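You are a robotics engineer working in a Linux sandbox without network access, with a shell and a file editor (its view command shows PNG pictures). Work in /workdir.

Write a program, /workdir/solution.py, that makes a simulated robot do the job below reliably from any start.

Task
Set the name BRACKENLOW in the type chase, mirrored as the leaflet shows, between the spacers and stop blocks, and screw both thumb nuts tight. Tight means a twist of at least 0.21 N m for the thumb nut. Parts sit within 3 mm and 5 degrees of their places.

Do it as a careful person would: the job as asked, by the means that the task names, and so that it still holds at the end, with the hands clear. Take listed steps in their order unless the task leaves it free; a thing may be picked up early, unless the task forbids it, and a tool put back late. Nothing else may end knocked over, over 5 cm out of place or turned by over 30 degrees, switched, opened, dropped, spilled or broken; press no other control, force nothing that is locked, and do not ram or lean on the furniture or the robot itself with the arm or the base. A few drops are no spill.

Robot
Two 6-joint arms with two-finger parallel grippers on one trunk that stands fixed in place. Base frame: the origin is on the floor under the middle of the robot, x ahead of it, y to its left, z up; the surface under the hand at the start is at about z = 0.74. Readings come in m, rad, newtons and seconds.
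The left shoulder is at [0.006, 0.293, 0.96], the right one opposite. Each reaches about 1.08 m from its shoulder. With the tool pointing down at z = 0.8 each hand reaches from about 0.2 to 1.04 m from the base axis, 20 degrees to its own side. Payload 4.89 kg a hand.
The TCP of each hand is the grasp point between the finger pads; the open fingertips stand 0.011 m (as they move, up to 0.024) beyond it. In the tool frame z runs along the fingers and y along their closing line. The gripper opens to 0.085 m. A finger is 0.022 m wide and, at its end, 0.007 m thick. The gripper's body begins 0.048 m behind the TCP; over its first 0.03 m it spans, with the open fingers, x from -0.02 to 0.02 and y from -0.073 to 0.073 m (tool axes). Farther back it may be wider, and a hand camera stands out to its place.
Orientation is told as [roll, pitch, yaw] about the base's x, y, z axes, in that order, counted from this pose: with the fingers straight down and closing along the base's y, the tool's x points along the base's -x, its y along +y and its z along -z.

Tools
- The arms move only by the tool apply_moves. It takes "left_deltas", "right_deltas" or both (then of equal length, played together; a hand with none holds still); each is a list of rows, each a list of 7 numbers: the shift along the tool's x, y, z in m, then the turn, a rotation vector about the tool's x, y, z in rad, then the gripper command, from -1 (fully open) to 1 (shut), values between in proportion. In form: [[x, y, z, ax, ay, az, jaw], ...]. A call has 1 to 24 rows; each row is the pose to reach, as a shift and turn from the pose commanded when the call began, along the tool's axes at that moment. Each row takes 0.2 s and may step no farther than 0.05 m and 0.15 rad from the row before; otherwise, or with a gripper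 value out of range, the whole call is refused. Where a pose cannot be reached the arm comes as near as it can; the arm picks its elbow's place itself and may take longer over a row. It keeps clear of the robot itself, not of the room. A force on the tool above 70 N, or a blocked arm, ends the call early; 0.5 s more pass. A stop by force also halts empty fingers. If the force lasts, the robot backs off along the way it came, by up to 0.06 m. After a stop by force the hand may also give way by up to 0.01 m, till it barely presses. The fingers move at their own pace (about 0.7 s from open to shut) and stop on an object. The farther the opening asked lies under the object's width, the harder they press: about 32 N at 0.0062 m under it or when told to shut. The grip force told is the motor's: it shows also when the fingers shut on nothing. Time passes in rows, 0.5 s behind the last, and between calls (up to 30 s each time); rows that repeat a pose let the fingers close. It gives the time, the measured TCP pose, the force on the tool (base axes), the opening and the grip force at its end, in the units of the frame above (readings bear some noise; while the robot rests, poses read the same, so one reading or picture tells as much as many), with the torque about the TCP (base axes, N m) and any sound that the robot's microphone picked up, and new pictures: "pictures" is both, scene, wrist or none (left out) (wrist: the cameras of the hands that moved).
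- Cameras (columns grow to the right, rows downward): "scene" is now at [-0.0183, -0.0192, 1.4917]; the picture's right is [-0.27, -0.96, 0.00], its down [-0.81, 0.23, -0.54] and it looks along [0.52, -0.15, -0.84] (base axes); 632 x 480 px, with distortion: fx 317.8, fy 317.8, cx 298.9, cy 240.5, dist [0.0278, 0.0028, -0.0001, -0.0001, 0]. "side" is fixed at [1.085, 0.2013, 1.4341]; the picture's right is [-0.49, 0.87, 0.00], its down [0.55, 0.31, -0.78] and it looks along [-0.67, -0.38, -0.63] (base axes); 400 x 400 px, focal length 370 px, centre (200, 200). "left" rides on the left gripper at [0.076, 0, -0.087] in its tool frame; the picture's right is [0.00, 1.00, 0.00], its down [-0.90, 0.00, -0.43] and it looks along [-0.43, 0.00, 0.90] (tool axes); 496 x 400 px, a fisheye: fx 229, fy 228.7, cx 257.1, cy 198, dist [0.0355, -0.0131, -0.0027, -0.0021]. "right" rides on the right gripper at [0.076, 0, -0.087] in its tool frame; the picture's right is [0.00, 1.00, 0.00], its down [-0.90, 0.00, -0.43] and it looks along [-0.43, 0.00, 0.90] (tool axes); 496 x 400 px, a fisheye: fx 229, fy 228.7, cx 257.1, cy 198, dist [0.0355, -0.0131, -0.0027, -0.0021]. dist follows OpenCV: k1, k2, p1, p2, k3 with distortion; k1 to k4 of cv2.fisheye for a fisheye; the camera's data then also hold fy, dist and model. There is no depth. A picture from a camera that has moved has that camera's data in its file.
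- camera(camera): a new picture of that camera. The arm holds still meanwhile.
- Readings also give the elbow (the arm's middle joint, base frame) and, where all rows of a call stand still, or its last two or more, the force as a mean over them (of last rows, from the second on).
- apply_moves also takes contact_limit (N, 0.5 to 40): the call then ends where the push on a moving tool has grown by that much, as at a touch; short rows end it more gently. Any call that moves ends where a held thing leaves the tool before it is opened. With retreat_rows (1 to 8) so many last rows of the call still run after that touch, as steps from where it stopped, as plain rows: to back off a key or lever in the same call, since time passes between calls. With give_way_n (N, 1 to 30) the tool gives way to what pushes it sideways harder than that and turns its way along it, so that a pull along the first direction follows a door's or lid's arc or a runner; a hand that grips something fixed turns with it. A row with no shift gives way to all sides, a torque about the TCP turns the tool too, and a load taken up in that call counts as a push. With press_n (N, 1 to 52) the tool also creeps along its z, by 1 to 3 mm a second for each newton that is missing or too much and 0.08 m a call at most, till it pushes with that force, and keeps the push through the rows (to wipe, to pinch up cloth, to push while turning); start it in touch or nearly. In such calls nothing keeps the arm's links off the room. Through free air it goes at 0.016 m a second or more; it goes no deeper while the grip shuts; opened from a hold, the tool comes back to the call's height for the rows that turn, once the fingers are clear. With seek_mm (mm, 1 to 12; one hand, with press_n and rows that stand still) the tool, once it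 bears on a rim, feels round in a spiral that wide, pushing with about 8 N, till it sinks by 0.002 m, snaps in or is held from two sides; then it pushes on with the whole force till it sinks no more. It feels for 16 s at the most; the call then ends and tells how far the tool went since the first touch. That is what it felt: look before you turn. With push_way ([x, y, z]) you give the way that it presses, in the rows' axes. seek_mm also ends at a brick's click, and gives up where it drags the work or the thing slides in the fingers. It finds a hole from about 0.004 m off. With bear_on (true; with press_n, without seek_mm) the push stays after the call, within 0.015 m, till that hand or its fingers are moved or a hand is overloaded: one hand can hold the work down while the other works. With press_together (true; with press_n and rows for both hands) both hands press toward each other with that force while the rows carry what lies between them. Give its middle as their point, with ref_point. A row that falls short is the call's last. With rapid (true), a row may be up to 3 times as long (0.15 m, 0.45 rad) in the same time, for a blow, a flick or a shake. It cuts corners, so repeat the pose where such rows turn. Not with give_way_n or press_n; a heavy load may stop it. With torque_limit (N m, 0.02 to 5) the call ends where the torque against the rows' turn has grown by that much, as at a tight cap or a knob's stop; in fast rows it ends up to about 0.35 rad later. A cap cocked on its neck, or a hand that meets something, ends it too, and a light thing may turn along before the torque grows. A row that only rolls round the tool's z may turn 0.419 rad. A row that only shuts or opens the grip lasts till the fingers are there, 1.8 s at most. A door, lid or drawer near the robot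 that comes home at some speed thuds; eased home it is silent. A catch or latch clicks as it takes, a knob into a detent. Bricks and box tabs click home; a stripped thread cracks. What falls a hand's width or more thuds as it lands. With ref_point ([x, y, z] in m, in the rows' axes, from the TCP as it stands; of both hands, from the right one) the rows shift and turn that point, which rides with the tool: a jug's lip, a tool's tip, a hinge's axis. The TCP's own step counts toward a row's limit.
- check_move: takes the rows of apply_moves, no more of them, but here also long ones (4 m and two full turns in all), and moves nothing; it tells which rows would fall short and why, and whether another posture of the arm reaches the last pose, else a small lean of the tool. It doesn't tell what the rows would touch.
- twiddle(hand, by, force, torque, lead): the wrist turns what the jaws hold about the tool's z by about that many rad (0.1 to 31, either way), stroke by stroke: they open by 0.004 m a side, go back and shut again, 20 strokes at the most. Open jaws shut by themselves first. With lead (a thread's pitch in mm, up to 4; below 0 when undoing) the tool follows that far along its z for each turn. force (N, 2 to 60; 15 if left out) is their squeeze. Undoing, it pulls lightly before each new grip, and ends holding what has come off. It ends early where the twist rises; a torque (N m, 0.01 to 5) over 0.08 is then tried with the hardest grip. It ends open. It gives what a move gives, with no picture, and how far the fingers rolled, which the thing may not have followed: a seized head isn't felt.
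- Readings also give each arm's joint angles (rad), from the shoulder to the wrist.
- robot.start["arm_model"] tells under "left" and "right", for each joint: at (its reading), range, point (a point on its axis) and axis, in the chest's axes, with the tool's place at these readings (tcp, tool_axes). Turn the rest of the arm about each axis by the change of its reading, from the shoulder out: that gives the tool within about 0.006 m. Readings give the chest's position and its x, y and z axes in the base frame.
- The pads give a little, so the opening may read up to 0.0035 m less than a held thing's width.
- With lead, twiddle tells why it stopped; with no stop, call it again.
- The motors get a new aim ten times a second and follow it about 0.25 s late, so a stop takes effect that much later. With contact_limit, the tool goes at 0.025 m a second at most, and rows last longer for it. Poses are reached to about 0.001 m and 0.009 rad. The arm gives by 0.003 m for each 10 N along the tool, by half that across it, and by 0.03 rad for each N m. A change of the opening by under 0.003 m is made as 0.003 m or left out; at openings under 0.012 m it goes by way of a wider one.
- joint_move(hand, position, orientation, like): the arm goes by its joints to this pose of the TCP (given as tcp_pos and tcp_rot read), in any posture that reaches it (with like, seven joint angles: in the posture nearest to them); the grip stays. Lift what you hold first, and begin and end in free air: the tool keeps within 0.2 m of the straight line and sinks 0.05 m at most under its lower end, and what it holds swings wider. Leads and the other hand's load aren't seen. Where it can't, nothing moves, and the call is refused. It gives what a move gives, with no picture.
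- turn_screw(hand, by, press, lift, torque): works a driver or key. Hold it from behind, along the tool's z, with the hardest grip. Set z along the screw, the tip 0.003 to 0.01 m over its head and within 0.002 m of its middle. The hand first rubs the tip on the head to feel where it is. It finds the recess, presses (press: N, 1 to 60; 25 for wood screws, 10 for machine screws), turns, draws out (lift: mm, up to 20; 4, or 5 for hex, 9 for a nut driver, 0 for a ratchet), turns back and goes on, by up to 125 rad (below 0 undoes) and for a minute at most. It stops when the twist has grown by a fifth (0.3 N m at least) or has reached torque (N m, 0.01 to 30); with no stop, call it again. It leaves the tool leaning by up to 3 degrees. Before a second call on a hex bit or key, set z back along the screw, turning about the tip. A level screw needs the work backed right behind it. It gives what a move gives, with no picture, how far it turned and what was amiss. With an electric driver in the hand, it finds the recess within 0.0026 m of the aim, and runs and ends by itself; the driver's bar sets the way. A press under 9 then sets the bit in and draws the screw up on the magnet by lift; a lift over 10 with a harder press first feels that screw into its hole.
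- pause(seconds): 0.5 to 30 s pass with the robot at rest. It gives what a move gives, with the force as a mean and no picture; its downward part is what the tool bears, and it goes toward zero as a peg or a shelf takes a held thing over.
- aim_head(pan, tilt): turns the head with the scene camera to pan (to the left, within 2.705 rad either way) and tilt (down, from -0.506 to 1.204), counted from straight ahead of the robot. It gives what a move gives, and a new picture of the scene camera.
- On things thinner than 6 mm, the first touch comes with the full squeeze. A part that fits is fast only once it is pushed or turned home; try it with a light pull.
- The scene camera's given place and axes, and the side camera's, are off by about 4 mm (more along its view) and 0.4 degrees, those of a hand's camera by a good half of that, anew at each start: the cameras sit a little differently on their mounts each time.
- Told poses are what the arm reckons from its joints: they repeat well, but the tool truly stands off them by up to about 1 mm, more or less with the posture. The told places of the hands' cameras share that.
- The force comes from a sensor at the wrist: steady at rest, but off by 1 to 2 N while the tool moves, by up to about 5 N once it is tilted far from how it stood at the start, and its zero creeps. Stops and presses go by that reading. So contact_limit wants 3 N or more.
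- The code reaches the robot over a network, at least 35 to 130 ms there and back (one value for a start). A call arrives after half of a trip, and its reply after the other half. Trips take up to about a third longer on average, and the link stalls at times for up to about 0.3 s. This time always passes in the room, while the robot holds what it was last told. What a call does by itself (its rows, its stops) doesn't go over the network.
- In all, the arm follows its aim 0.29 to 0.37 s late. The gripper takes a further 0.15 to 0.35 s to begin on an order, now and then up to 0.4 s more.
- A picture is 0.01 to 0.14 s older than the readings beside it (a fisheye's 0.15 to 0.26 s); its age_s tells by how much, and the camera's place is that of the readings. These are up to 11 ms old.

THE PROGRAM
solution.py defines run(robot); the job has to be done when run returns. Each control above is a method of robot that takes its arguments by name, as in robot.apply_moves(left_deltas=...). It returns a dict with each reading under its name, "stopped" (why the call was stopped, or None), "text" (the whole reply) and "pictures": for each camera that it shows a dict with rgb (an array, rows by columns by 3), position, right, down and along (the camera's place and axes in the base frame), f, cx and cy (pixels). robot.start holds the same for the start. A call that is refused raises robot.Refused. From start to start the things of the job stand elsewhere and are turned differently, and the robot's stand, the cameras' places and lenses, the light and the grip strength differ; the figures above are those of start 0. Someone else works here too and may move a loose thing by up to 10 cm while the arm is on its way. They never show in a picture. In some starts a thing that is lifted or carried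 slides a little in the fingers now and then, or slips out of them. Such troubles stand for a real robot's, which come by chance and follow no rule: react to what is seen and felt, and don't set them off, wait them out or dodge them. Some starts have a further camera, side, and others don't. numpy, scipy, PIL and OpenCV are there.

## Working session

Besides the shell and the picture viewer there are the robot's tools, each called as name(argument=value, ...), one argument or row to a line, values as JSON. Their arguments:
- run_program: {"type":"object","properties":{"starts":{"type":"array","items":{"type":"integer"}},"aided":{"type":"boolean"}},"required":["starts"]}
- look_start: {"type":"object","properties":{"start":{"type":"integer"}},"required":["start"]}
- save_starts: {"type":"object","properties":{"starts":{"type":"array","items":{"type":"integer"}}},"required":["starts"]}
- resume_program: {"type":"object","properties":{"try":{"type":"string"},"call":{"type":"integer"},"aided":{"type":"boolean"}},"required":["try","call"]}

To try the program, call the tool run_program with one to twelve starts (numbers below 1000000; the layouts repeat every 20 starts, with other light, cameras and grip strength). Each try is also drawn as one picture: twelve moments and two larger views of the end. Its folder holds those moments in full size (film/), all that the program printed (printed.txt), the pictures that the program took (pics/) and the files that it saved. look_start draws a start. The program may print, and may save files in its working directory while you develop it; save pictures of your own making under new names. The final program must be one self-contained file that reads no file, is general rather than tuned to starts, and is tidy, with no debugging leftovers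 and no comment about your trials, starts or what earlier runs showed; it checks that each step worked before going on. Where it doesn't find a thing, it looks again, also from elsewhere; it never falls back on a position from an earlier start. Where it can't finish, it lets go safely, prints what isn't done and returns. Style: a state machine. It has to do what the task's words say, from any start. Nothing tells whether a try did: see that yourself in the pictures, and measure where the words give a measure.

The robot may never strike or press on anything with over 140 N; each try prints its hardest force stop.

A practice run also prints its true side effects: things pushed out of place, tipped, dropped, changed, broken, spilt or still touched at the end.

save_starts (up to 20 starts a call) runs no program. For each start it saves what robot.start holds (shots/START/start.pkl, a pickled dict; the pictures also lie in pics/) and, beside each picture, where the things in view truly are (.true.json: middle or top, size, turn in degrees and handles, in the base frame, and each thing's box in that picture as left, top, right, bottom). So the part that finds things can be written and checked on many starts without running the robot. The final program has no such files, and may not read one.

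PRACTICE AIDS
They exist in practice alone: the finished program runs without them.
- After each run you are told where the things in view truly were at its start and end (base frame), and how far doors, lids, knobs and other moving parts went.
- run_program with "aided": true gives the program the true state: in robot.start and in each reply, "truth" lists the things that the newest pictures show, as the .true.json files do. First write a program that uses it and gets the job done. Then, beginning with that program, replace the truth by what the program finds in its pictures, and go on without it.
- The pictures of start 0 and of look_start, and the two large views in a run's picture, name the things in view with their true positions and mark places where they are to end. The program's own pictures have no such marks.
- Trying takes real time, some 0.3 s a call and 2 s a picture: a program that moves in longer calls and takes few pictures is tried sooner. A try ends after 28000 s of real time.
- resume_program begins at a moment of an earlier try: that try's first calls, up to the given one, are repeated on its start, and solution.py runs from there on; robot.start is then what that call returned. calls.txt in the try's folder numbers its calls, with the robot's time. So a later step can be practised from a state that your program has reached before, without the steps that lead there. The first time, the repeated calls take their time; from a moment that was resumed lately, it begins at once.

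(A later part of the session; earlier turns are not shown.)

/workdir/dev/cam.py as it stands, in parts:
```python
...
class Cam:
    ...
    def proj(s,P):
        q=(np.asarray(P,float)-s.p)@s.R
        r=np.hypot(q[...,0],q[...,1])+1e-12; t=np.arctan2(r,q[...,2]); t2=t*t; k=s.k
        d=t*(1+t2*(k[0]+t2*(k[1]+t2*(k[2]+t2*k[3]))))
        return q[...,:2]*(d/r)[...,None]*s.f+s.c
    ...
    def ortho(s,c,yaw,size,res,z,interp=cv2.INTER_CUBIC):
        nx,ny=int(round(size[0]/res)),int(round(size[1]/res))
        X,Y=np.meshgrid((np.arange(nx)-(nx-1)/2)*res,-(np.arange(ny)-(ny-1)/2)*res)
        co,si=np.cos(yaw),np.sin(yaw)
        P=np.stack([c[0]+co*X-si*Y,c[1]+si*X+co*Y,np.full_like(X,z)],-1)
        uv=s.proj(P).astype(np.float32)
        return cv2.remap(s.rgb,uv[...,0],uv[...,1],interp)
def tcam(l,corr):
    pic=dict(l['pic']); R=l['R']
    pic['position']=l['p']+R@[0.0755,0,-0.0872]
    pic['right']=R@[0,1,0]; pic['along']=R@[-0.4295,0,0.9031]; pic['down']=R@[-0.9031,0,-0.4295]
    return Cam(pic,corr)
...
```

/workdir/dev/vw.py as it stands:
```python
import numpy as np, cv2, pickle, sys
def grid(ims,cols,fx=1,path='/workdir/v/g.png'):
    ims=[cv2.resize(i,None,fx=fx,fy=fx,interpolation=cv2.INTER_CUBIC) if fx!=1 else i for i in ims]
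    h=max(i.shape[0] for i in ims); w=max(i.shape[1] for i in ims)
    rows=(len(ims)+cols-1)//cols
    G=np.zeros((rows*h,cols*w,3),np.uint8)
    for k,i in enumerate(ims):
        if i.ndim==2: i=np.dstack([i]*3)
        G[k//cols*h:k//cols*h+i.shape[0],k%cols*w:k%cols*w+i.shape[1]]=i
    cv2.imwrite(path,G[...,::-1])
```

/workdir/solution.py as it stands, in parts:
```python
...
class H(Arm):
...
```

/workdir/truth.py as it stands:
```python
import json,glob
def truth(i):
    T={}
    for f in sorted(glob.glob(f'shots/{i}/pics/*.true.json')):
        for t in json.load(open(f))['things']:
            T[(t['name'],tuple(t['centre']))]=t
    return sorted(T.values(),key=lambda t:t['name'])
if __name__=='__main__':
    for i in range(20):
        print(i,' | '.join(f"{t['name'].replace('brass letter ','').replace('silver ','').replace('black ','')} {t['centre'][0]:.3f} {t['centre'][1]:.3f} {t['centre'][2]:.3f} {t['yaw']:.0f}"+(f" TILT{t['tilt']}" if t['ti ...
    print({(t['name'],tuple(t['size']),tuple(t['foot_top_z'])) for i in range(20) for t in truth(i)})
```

```bash
cd /workdir
cat > dev/tm.py <<'E'
import sys; sys.path.insert(0,'dev'); sys.path.insert(0,'.')
from vw import *; from cam import *
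from truth import truth
L=pickle.load(open('runs/004_start0/log.pkl','rb'))[:-4]+pickle.load(open('runs/003_start0/log.pkl','rb'))[9:]
cs=[tcam(l,C0) for l in L]
T=[t for t in truth(0) if 'letter' in t['name']]
res=0.0001; out={}; ims=[]
for t in T:
    c=np.array(t['centre'])+[-0.0006,0.0002,0];c[2]=0.766; y=np.radians(t['yaw'])
    ok=[k for k,cm in enumerate(cs) if 20<cm.proj(c)[1]<222 and np.linalg.norm(cm.proj(c)-cm.c)<225 and np.linalg.norm(cm.p-c)<0.2 and (cm.p-c)[2]>0.8*np.linalg.norm(cm.p-c)]
    ok.sort(key=lambda k:np.linalg.norm((cs[k].p-c)[:2]))
    f=lambda k:cs[k].ortho(c,y,[0.034,0.034],res,0.766).astype(np.float32)
    g=lambda im:im[...,0]-0.5*im[...,2]
    ref=f(ok[0]); m=np.zeros((340,340),np.uint8); w=int(t['size'][0]/res/2)-6; m[170-118:170+118,170-w:170+w]=1
    acc=[]
    for k in ok:
        im=f(k); Wp=np.eye(2,3,dtype=np.float32)
        try: cc,Wp=cv2.findTransformECC(g(ref),g(im),Wp,cv2.MOTION_EUCLIDEAN,(3,50,1e-5),m,5)
        except cv2.error: continue
        a=g(cv2.warpAffine(im,Wp,(340,340),flags=cv2.INTER_LINEAR+cv2.WARP_INVERSE_MAP))
        lo,hi=np.percentile(a[m>0],[12,88]); acc.append((a-lo)/(hi-lo))
    A=np.median(acc,0); n=t['name'][-1].upper(); out[n]=(A,ref,t['size'][0]); print(n,len(acc))
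    ims+=[np.clip(A*220+15,0,255).astype(np.uint8)]
pickle.dump(out,open('dev/tm.pkl','wb'))
grid(ims+[np.clip(v[1],0,255).astype(np.uint8) for v in out.values()],5,1)
E
python3 dev/tm.py; fc-list | head
```

```text
A 1
B 17
C 3
E 8
K 5
L 9
N 4
O 12
R 15
W 9bash: fc-list: command not found
```

View /workdir/v/g.png

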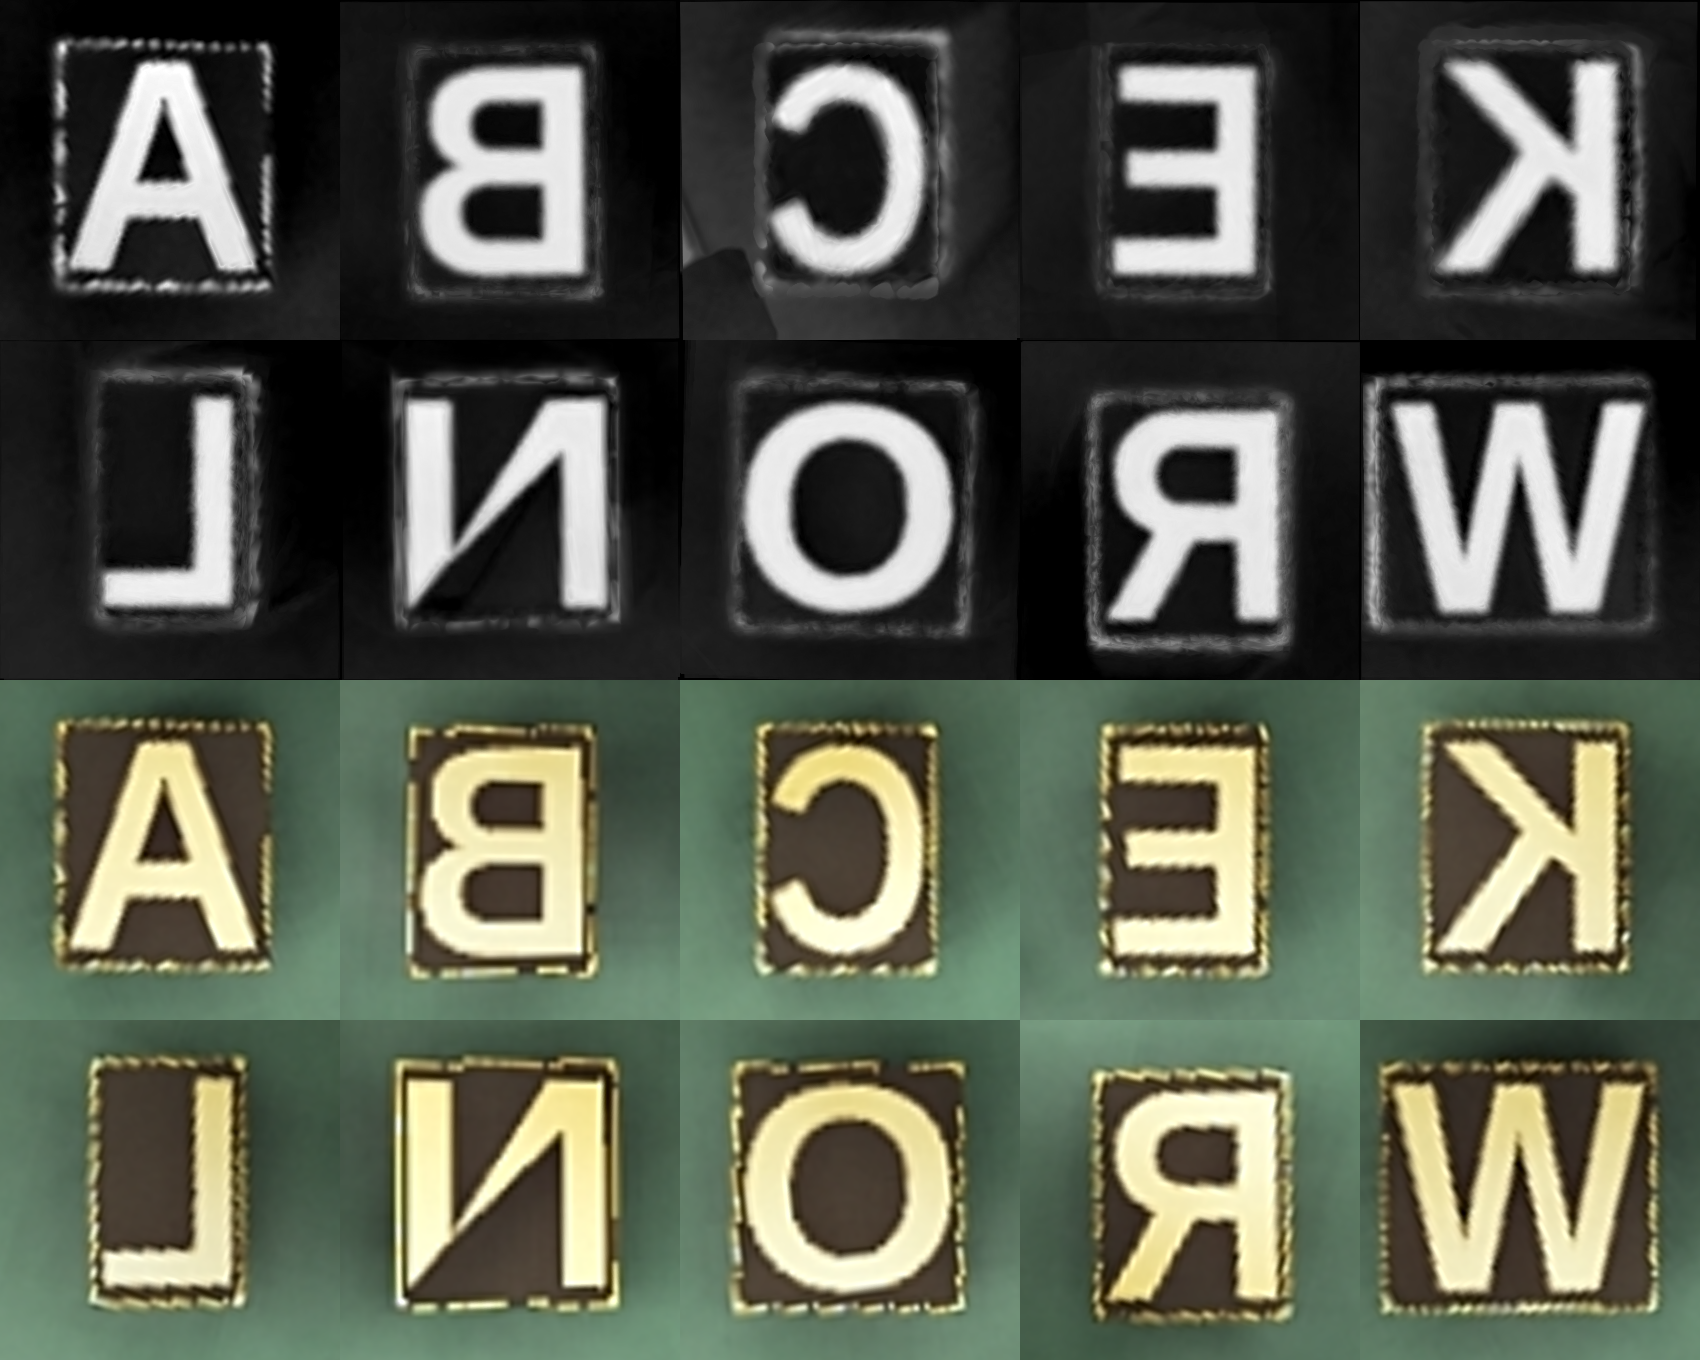

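```bash
cd /workdir; cat > dev/poly.py <<'E'
import pickle,cv2,numpy as np
T=pickle.load(open('dev/tm.pkl','rb')); out=[]; tot=0
for n in 'BRACKENLOW':
    A,ref,w=T[n]; A=A.astype(np.float32)
    def mask(A):
        m=(A>0.5).astype(np.uint8); mo=cv2.morphologyEx(m,cv2.MORPH_OPEN,cv2.getStructuringElement(cv2.MORPH_ELLIPSE,(7,7)))
        k,lab,st,_=cv2.connectedComponentsWithStats(mo); keep=np.isin(lab,[i for i in range(1,k) if st[i,4]>1500])
        return (m>0)&(cv2.dilate(keep.astype(np.uint8),np.ones((5,5)))>0)
    m=mask(A); G=cv2.GaussianBlur(A,(0,0),5); gx=cv2.Sobel(G,5,1,0); gy=cv2.Sobel(G,5,0,1); e=cv2.morphologyEx(m.astype(np.uint8),cv2.MORPH_GRADIENT,np.ones((3,3)))>0
    a=(np.degrees(np.arctan2(gy,gx))[e]+45)%90-45; sk=np.median(a[abs(a)<2.5]) if n not in 'OC' else 0
    A=cv2.warpAffine(A,cv2.getRotationMatrix2D((170,170),sk,1),(340,340)); A=cv2.resize(A,None,fx=2,fy=2); m=cv2.resize(mask(cv2.resize(A,(340,340))).astype(np.float32),None,fx=2,fy=2)>0.5
    ys,xs=np.nonzero(m); cx,cy=(xs.min()+xs.max())/2,(ys.min()+ys.max())/2
    cs,_=cv2.findContours(m.astype(np.uint8),cv2.RETR_LIST,cv2.CHAIN_APPROX_NONE)
    ps=[]
    for c in sorted(cs,key=len,reverse=True):
        if len(c)<60: continue
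        # support lines fitted between coarse vertices keep straight edges unbiased
        p=cv2.approxPolyDP(c,3.2,True)[:,0].astype(float); C=c[:,0].astype(float)
        idx=sorted(int(np.argmin(((C-q)**2).sum(1))) for q in p)
        from scipy.optimize import least_squares
        seg=np.searchsorted(idx,np.arange(len(C)),side='right')-1; p=C[idx]
        def f(v):
            v=v.reshape(-1,2); a=v[seg]; b=v[(seg+1)%len(v)]; d=b-a; d/=np.linalg.norm(d,axis=1)[:,None]
            return np.r_[(C-a)[:,0]*d[:,1]-(C-a)[:,1]*d[:,0],0.7*(v-p).ravel()]
        p=least_squares(f,p.ravel()).x.reshape(-1,2)
        ps.append(' '.join(f'{round((x-cx)/2)},{round((cy-y)/2)}' for x,y in p))
    print(n,round(sk,2),(xs.max()-xs.min()+1)/20,(ys.max()-ys.min()+1)/20,w,[len(p.split()) for p in ps]); tot+=(xs.max()-xs.min()+1)/20
    out.append((n,' / '.join(ps)))
print(tot)
import textwrap
with open('dev/glyphs.txt','w') as f:
    f.write('GLYPHS = {\n')
    for n,s in out:
        ls=textwrap.wrap(s,84)
        f.write(f'    "{n}": '+'\n         '.join('"'+l+(' ' if i<len(ls)-1 else '')+'"' for i,l in enumerate(ls))+',\n')
    f.write('}\n')
E
python3 dev/poly.py; wc dev/glyphs.txt; python3 -c "
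import sys; sys.path.insert(0,'dev'); sys.path.insert(0,'.')
from vw import *; from cam import *
from truth import truth
# mat and leaflet from the scene camera
ims=[]
for i in range(20):
    s=pickle.load(open(f'shots/{i}/start.pkl','rb')); p=s['pictures']['scene']
    X,Y=np.meshgrid(np.arange(0.1,0.85,0.002),np.arange(0.1,-0.62,-0.002)); P=np.stack([X,Y,0*X+0.743],-1)
    q=(P-p['position'])@np.array([p['right'],p['down'],p['along']]).T; q=q[...,:2]/q[...,2:]; r2=(q**2).sum(-1,keepdims=True); k=p['dist']
    uv=(q*(1+k[0]*r2+k[1]*r2*r2)*p['f']+[p['cx'],p['cy']]).astype(np.float32)
    im=cv2.remap(p['rgb'],uv[...,0],uv[...,1],cv2.INTER_LINEAR)
    cv2.circle(im,(int((0.06-0.1)/0.002),int(0.52/0.002)),136,(255,0,0),1); cv2.putText(im,str(i),(5,20),0,0.7,(255,255,0),2)
    ims.append(im)
grid(ims,5)
"
```

```text
B -0.23 16.4 20.9 0.019 [23, 10, 11]
R -0.05 17.3 21.0 0.02 [40, 14]
A -0.02 18.6 21.0 0.022 [30, 10]
C 0 15.4 20.9 0.018 [39]
K -0.34 17.9 21.1 0.021 [40]
E 0.19 14.3 20.9 0.017 [30]
N -0.01 20.1 20.9 0.023 [25]
L 0.09 13.2 21.0 0.016 [26]
O 0 21.0 20.9 0.024 [28, 17]
W 0.12 25.0 21.1 0.028 [37]
179.2
  40  427 3217 dev/glyphs.txt
```

View /workdir/v/g.png

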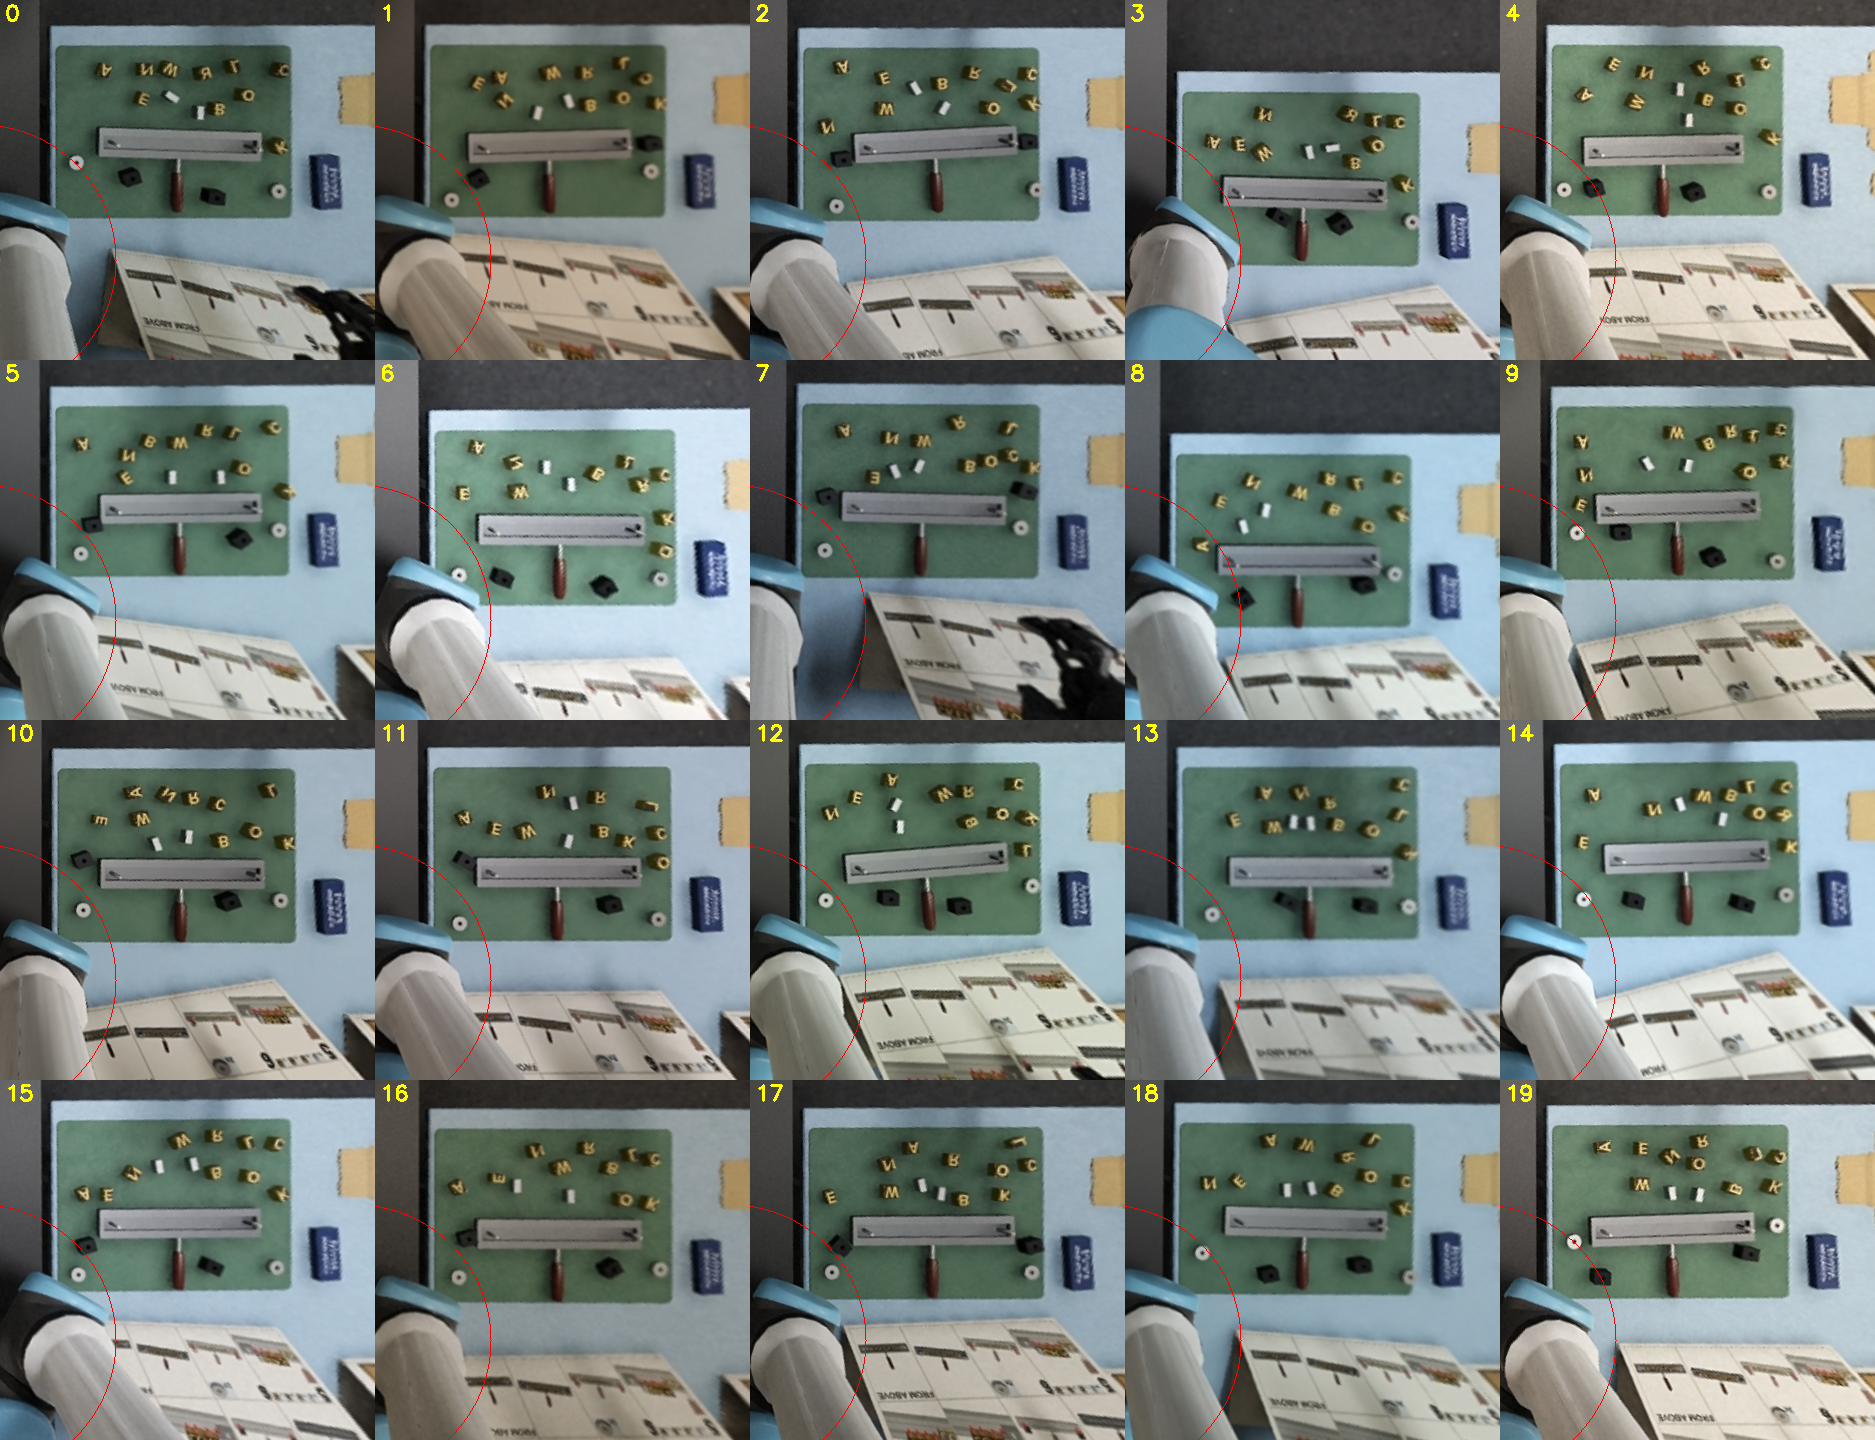

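```bash
cd /workdir
mkdir -p src; sed -i 's/approxPolyDP(c,3.2,True)/approxPolyDP(c,5.5,True)/' dev/poly.py; python3 dev/poly.py >/dev/null
cat > src/p0_head.py <<'E'
"""Set the name BRACKENLOW in the type chase and screw both thumb nuts tight.

The hand cameras find the parts by fitting models of them to the pictures.  A state
machine then fetches one part at a time in the leaflet's order, feels it into its
place and checks the result before it goes on.

Lengths are in metres, angles in radians, and poses are 4 x 4 matrices.
"""
import itertools
from dataclasses import dataclass

import cv2
import numpy as np
from scipy.optimize import least_squares
from scipy.spatial.transform import Rotation

MM = 0.001
NAME = "BRACKENLOW"

# Parts: length along the line, depth across it, and height.
DEPTH = 25 * MM
TYPE_HEIGHT = 23.3 * MM
SHOULDER_HEIGHT = 21.8 * MM
LETTER_WIDTHS = dict(zip(NAME, (19.4, 20.3, 21.6, 18.4, 20.9, 17.3, 23.1, 16.2, 24.0, 28.0)))
SIZES = {letter: np.array([width * MM, DEPTH, TYPE_HEIGHT])
         for letter, width in LETTER_WIDTHS.items()}
SIZES["spacer"] = np.array([12.0, 25.0, 19.7]) * MM
SIZES["block"] = np.array([32.0, 25.0, 24.0]) * MM
SIZES["nut"] = np.array([28.0, 28.0, 15.0]) * MM
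HOLE_RADII = {"block": 4.5 * MM, "nut": 4.0 * MM}

# The chase's frame lies on the mat under its middle.  Its x runs from the B to the W,
# and the handle is on its -y side.
CHASE_LENGTH, CHASE_WIDTH = 315 * MM, 56 * MM
RIM, FLOOR = 18 * MM, 8 * MM
STUD_X, STUD_TOP = 133 * MM, 45 * MM
HANDLE_Y, HANDLE_LENGTH, HANDLE_WIDTH = -81 * MM, 106 * MM, 22 * MM

# Outlines of the mirrored glyphs in tenths of a millimetre; holes follow a slash.
E
cat dev/glyphs.txt >> src/p0_head.py
cat > src/p1_geom.py <<'E'


# ---------------------------------------------------------------- geometry

def pose(position=(0, 0, 0), yaw=0.0):
    matrix = np.eye(4)
    matrix[:3, :3] = Rotation.from_rotvec([0, 0, yaw]).as_matrix()
    matrix[:3, 3] = position
    return matrix


def nudged(base, steps):
    """The pose shifted and turned in its own axes by each (x, y, z, rx, ry, rz)."""
    steps = np.asarray(steps, float)
    moves = np.zeros(steps.shape[:-1] + (4, 4))
    moves[..., :3, :3] = Rotation.from_rotvec(steps[..., 3:]).as_matrix()
    moves[..., :3, 3] = steps[..., :3]
    moves[..., 3, 3] = 1
    return base @ moves


def transform(poses, points):
    """Points given in the frame of each pose, in that pose's parent frame."""
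    return np.asarray(points) @ np.swapaxes(poses[..., :3, :3], -1, -2) + (
        poses[:3, 3] if poses.ndim == 2 else poses[:, None, :3, 3])


def relative(frame, other):
    return np.linalg.inv(frame) @ other


def yaw_of(matrix):
    return float(np.arctan2(matrix[1, 0], matrix[0, 0]))


def wrap(angle, period=2 * np.pi):
    return (angle + period / 2) % period - period / 2


def distance(a, b):
    """Level distance between two points."""
    return float(np.hypot(a[0] - b[0], a[1] - b[1]))


def best_pose(score, start, spans, steps, rounds=4):
    """Maximises score(poses) on a grid round the start, then on ever finer ones."""
    steps = np.array(steps, float)
    counts = [int(round(span / step)) if step else 0 for span, step in zip(spans, steps)]
    best, value = start, -1.0
    for _ in range(2 * rounds + 1):
        grid = np.array(list(itertools.product(*[range(-n, n + 1) for n in counts]))) * steps
        poses = nudged(best, grid)
        values = np.concatenate([score(poses[i:i + 600]) for i in range(0, len(poses), 600)])
        best, value = poses[values.argmax()], float(values.max())
        counts = [1 if step else 0 for step in steps]
        steps *= 0.65
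    return best, value
E
cat > src/p2_view.py <<'E'


# ---------------------------------------------------------------- pictures

def greenness(rgb):
    """How far green stands out over red and blue, whatever the brightness."""
    return (rgb[..., 1] - np.maximum(rgb[..., 0], rgb[..., 2])) / (rgb[..., 1] + 12)


def plane_grid(frame, half_x, half_y, cell):
    """Points of a frame's xy plane, with rows along y and columns along x."""
    xs = np.arange(-round(half_x / cell), round(half_x / cell) + 1) * cell
    ys = np.arange(-round(half_y / cell), round(half_y / cell) + 1) * cell
    x, y = np.meshgrid(xs, ys)
    return transform(frame, np.dstack([x, y, np.zeros_like(x)]))


def sample(image, pixels):
    pixels = pixels.astype(np.float32)
    return cv2.remap(image, pixels[..., 0], pixels[..., 1], cv2.INTER_LINEAR)


def find_mat(picture, height):
    """Corners of the green mat as the head camera sees it, or None."""
    points = plane_grid(pose([0.55, 0, height]), 0.45, 0.8, 4 * MM)
    axes = np.array([picture["right"], picture["down"], picture["along"]])
    rays = (points - picture["position"]) @ axes.T
    flat = rays[..., :2] / np.maximum(rays[..., 2:], 0.05)
    k1, k2 = picture.get("dist", (0, 0))[:2]
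    square = (flat ** 2).sum(-1, keepdims=True)
    pixels = flat * (1 + k1 * square + k2 * square ** 2) * picture["f"]
    rgb = sample(picture["rgb"].astype(np.float32), pixels + [picture["cx"], picture["cy"]])
    green = (greenness(cv2.blur(rgb, (3, 3))) > 0.09).astype(np.uint8)
    green = cv2.morphologyEx(green, cv2.MORPH_OPEN, np.ones((3, 3)))
    green = cv2.morphologyEx(green, cv2.MORPH_CLOSE, np.ones((7, 7)))
    count, labels, stats, _ = cv2.connectedComponentsWithStats(green)
    if count < 2 or stats[1:, cv2.CC_STAT_AREA].max() < 3000:
        return None
    mat = labels == 1 + stats[1:, cv2.CC_STAT_AREA].argmax()
    return cv2.boxPoints(cv2.minAreaRect(points[mat][:, :2].astype(np.float32))).astype(float)


class View:
    """A hand camera's fisheye picture with the tool pose that it was taken from."""

    def __init__(self, picture, hand):
        self.hand, self.tool, self.opening = hand, hand.tool.copy(), hand.opening
        self.focal = np.array([picture["f"], picture["fy"]])
        self.centre = np.array([picture["cx"], picture["cy"]])
        self.lens = picture["dist"]
        self.rgb = cv2.GaussianBlur(picture["rgb"].astype(np.float32), (0, 0), 0.6)
        red, green, blue = cv2.split(self.rgb)
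        self.gold = red - 0.7 * blue
        log = np.log(self.rgb + 20)
        tint = cv2.GaussianBlur(log[..., [0, 2]] - log[..., [1]], (0, 0), 0.7)
        self.colour = np.dstack([log.mean(-1), 1.6 * tint]).astype(np.float32)

    @property
    def camera(self):
        return self.tool @ self.hand.mount

    def project(self, points, camera=None):
        camera = self.camera if camera is None else camera
        rays = (points - camera[:3, 3]) @ camera[:3, :3]
        radius = np.hypot(rays[..., 0], rays[..., 1]) + 1e-12
        angle = np.arctan2(radius, rays[..., 2])
        square = np.minimum(angle, 1.3) ** 2
        bent = angle * (1 + square * np.polyval(self.lens[::-1], square))
        return rays[..., :2] * (bent / radius)[..., None] * self.focal + self.centre

    def shows(self, pixels):
        """Which pixels lie in the picture and clear of the gripper."""
        across, down = np.moveaxis(pixels - self.centre, -1, 0)
        inside = (pixels[..., 1] > 2) & (np.hypot(across, down) < 1.03 * self.focal[0])
        between = (np.abs(across) < self.focal[0] * self.opening / 0.25 + 2) & (down < 120)
        return inside & ((down < 18) | between)

    def flat(self, image, points):
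        """The image at a grid of points, and which of them can be seen."""
        pixels = self.project(points)
        return sample(image, pixels), self.shows(pixels)
E
cat > src/p4_hand.py <<'E'


# ---------------------------------------------------------------- arms

FULL_OPENING = 85 * MM
FINGER_WIDTH, FINGER_THICKNESS = 22 * MM, 8 * MM
FINGERTIP = 24 * MM
WRIST_OFFSET, WRIST_RANGE = 0.134, 2.98
NEAREST, FARTHEST = 0.282, 0.89
POINTING_DOWN = np.diag([-1.0, 1.0, -1.0, 1.0])
CAMERA_MOUNT = np.array([[0, -0.9031, -0.4295, 0.0755], [1, 0, 0, 0],
                         [0, -0.4295, 0.9031, -0.0872], [0, 0, 0, 1]])


class Trouble(Exception):
    """A step did not go as planned."""


def tool_pose(position, yaw, lean=0.0):
    """The tool pointing down, turned by yaw and leant about its closing line."""
    return nudged(pose(position, yaw) @ POINTING_DOWN, [0, 0, 0, 0, lean, 0])


class Hand:
    """One arm with its gripper and camera."""

    def __init__(self, robot, side):
        self.robot, self.side = robot, side
        self.inward = 1 if side == "right" else -1
        chest = np.array(robot.start["chest position"])
        self.shoulder = chest + robot.start["arm_model"][side]["point"][0]
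        self.mount = CAMERA_MOUNT
        self.calibrated = False
        self.jaw = -1.0
        self.read(robot.start)
        self.adopt_measured_pose()

    def read(self, reply):
        self.position = np.array(reply[self.side + "_tcp_pos"])
        self.tool = pose(self.position)
        self.tool[:3, :3] = Rotation.from_euler("xyz", reply[self.side + "_tcp_rot"]).as_matrix()
        self.tool = self.tool @ POINTING_DOWN
        self.force = np.array(reply[self.side + "_ft_force"])
        self.torque = np.array(reply[self.side + "_wrist_torque"])
        self.opening = reply[self.side + "_grip_width"]
        self.joints = reply[self.side + "_joint angles"]
        return reply

    def adopt_measured_pose(self):
        """Takes the measured pose as the commanded one, as the robot does after feeling."""
        self.aim = self.tool.copy()
        rough = self.inward * (self.joints[0] - self.joints[-1])
        self.yaw = rough + wrap(yaw_of(self.tool[:3, [1]]) - np.pi / 2 - rough)
        self.lean = float(np.arctan2(self.tool[2, 0], -self.tool[2, 2]))

    def reaches(self, point):
        return NEAREST < distance(point, self.shoulder) < FARTHEST

    def heading(self, point):
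        """The tool's yaw over a point with the wrist in the middle of its range."""
        radius = max(distance(point, self.shoulder), WRIST_OFFSET)
        bearing = np.arctan2(point[1] - self.shoulder[1], point[0] - self.shoulder[0])
        return float(bearing - self.inward * np.arcsin(WRIST_OFFSET / radius))

    def wrist_yaw(self, point, yaw):
        """The yaw plus the whole turns with which the wrist gets there, or None."""
        turn = wrap(yaw - self.heading(point))
        return self.heading(point) + turn if abs(turn) < WRIST_RANGE else None

    def rows(self, poses):
        steps = relative(self.aim, np.array(poses))
        turns = Rotation.from_matrix(steps[:, :3, :3]).as_rotvec()
        return [[*map(float, step[:3, 3]), *map(float, turn), self.jaw]
                for step, turn in zip(steps, turns)]

    def path(self, position, yaw, lean, step):
        start = np.array([*self.aim[:3, 3], self.yaw, self.lean])
        change = np.array([*position, yaw, lean]) - start
        count = np.ceil(max(np.linalg.norm(change[:3]) / step, np.hypot(*change[3:]) / 0.13, 1))
        return [start + change * (k + 1) / count for k in range(int(count))]

    def play(self, poses, **options):
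        return self.read(self.robot.apply_moves(**{self.side + "_deltas": self.rows(poses)},
                                                **options))

    def move(self, position=None, yaw=None, lean=None, step=0.035, rest=0, **options):
        """Goes along a straight line; a stop leaves the aim where the tool got."""
        position = self.aim[:3, 3] if position is None else position
        path = self.path(position, self.yaw if yaw is None else yaw,
                         self.lean if lean is None else lean, step)
        while path:
            leg, path = path[:20], path[20:]
            poses = [tool_pose(row[:3], *row[3:]) for row in leg]
            if path:
                reply = self.play(poses, **{**options, "pictures": "none"})
            else:
                reply = self.play(poses + poses[-1:] * rest, **options)
            if reply["stopped"] or np.linalg.norm(self.position - leg[-1][:3]) > 4 * MM:
                self.adopt_measured_pose()
                return {**reply, "stopped": reply["stopped"] or "the arm fell short"}
            self.aim, (self.yaw, self.lean) = poses[-1], leg[-1][3:]
            if np.linalg.norm(self.force) < 3:
                self.aim[:3, 3] += 0.25 * (self.position - self.aim[:3, 3])
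        return reply

    def go(self, *where, **options):
        """A move through free air, which nothing should stop."""
        reply = self.move(*where, **options)
        if reply["stopped"]:
            raise Trouble(f"the {self.side} hand's move ended early: {reply['stopped']}")
        return reply

    def rise(self, height):
        if self.aim[2, 3] < height - MM:
            self.go([*self.aim[:2, 3], height])

    def look(self, *where, **options):
        reply = self.go(*where, rest=3, pictures="wrist", **options)
        return View(reply["pictures"][self.side], self)

    def grip(self, opening):
        """Moves the fingers to an opening; zero shuts them with full force."""
        self.jaw = float(np.clip(1 - 2 * opening / FULL_OPENING, -1, 1))
        self.play([self.aim])

    def press(self, force, rows=3, **options):
        reply = self.play([self.aim] * rows, press_n=force, **options)
        self.adopt_measured_pose()
        return reply
E
cat > src/dev_log.py <<'E'


import pickle as _pickle, time as _time
class _Rec:
    def __init__(s, robot):
        s._r = robot; s.start = robot.start; s.Refused = robot.Refused; s.log = [dict(name='start', kw={}, reply=robot.start)]
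    def __getattr__(s, name):
        fn = getattr(s._r, name)
        def call(**kw):
            r = fn(**kw); s.log.append(dict(name=name, kw=kw, reply=r)); return r
        return call
_run = run
def run(robot):
    rec = _Rec(robot); t = _time.process_time()
    try: _run(rec)
    finally:
        print('cpu', round(_time.process_time() - t, 1))
        _pickle.dump(rec.log, open('log.pkl', 'wb'))
E
cat > dev/e7.py <<'E'
def run(robot):
    R=Hand(robot,'right'); L=Hand(robot,'left')
    mat=find_mat(robot.start['pictures']['scene'],0.743); print(mat.round(3).tolist())
    L.rise(1.1); L.go([0.5,0.33,1.1],0,0)
    lo,hi=mat.min(0),mat.max(0); zc=0.743+0.19
    def cam(H,xy,yaw):
        p=np.array([xy[0]+0.0755*np.cos(yaw),xy[1]+0.0755*np.sin(yaw),zc-0.087]); H.look(p,yaw,0)
    R.go([0.45,(lo[1]+hi[1])/2,max(R.position[2],1.0)],0,0)
    xs=np.linspace(lo[0]+0.06,hi[0]-0.07,4)
    for y,xx in ((lo[1]+0.1,xs[::-1]),(hi[1]-0.09,xs)):
        for x in xx: cam(R,(x,y),0)
    c=np.array([0.53,hi[1]-0.08])
    for yaw in (-1.57,1.57,3.0): cam(R,c,yaw)
    R.go([0.5,-0.2,0.95],0); R.go([0.55,-0.33,1.2],0)
    L.go([0.45,0,1.0])
    for yaw in (0,1.5,-1.57,-3.1): cam(L,c,yaw)
    cam(L,(0.26,lo[1]+0.13),-1.57)
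    for yaw in (0,-0.8,-1.57,-2.4,-3.1,1.0):
      for p in ([0.24,lo[1]+0.04,0.77],):
        r=robot.check_move(left_deltas=L.rows([tool_pose(q[:3],*q[3:]) for q in L.path([p[0],p[1],0.83],yaw,0,0.1)]+[tool_pose(p,yaw)])); print(yaw,p,r['text'][:150])
    L.go([0.45,0,1.0],0)
E
cat src/p0_head.py src/p1_geom.py src/p2_view.py src/p4_hand.py dev/e7.py src/dev_log.py > solution.py; python3 -c "
import solution as S,pickle
for i in range(20):
    s=pickle.load(open(f'shots/{i}/start.pkl','rb')); m=S.find_mat(s['pictures']['scene'],0.743); print(i,m.min(0).round(3),m.max(0).round(3))
" | paste - - - -; cat dev/glyphs.txt | wc
```

```text
0 [ 0.214 -0.328] [0.674 0.004]	1 [ 0.214 -0.332] [0.678 0.008]	2 [ 0.214 -0.336] [0.67 0.  ]	3 [ 0.222 -0.424] [ 0.682 -0.088]
4 [ 0.206 -0.328] [0.662 0.008]	5 [ 0.218 -0.324] [0.67  0.004]	6 [ 0.226 -0.38 ] [ 0.69  -0.048]	7 [ 0.21  -0.328] [0.67  0.004]
8 [ 0.21  -0.424] [ 0.658 -0.096]	9 [ 0.218 -0.336] [0.682 0.004]	10 [ 0.218 -0.34 ] [ 0.686 -0.   ]	11 [ 0.222 -0.336] [0.686 0.   ]
12 [ 0.214 -0.328] [0.674 0.012]	13 [ 0.226 -0.328] [0.674 0.   ]	14 [ 0.224 -0.329] [0.692 0.013]	15 [ 0.222 -0.316] [0.674 0.016]
16 [ 0.222 -0.344] [0.69 0.  ]	17 [ 0.222 -0.332] [ 0.682 -0.   ]	18 [ 0.214 -0.324] [0.67  0.008]	19 [ 0.21  -0.332] [0.674 0.008]
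     28     279    2112
```

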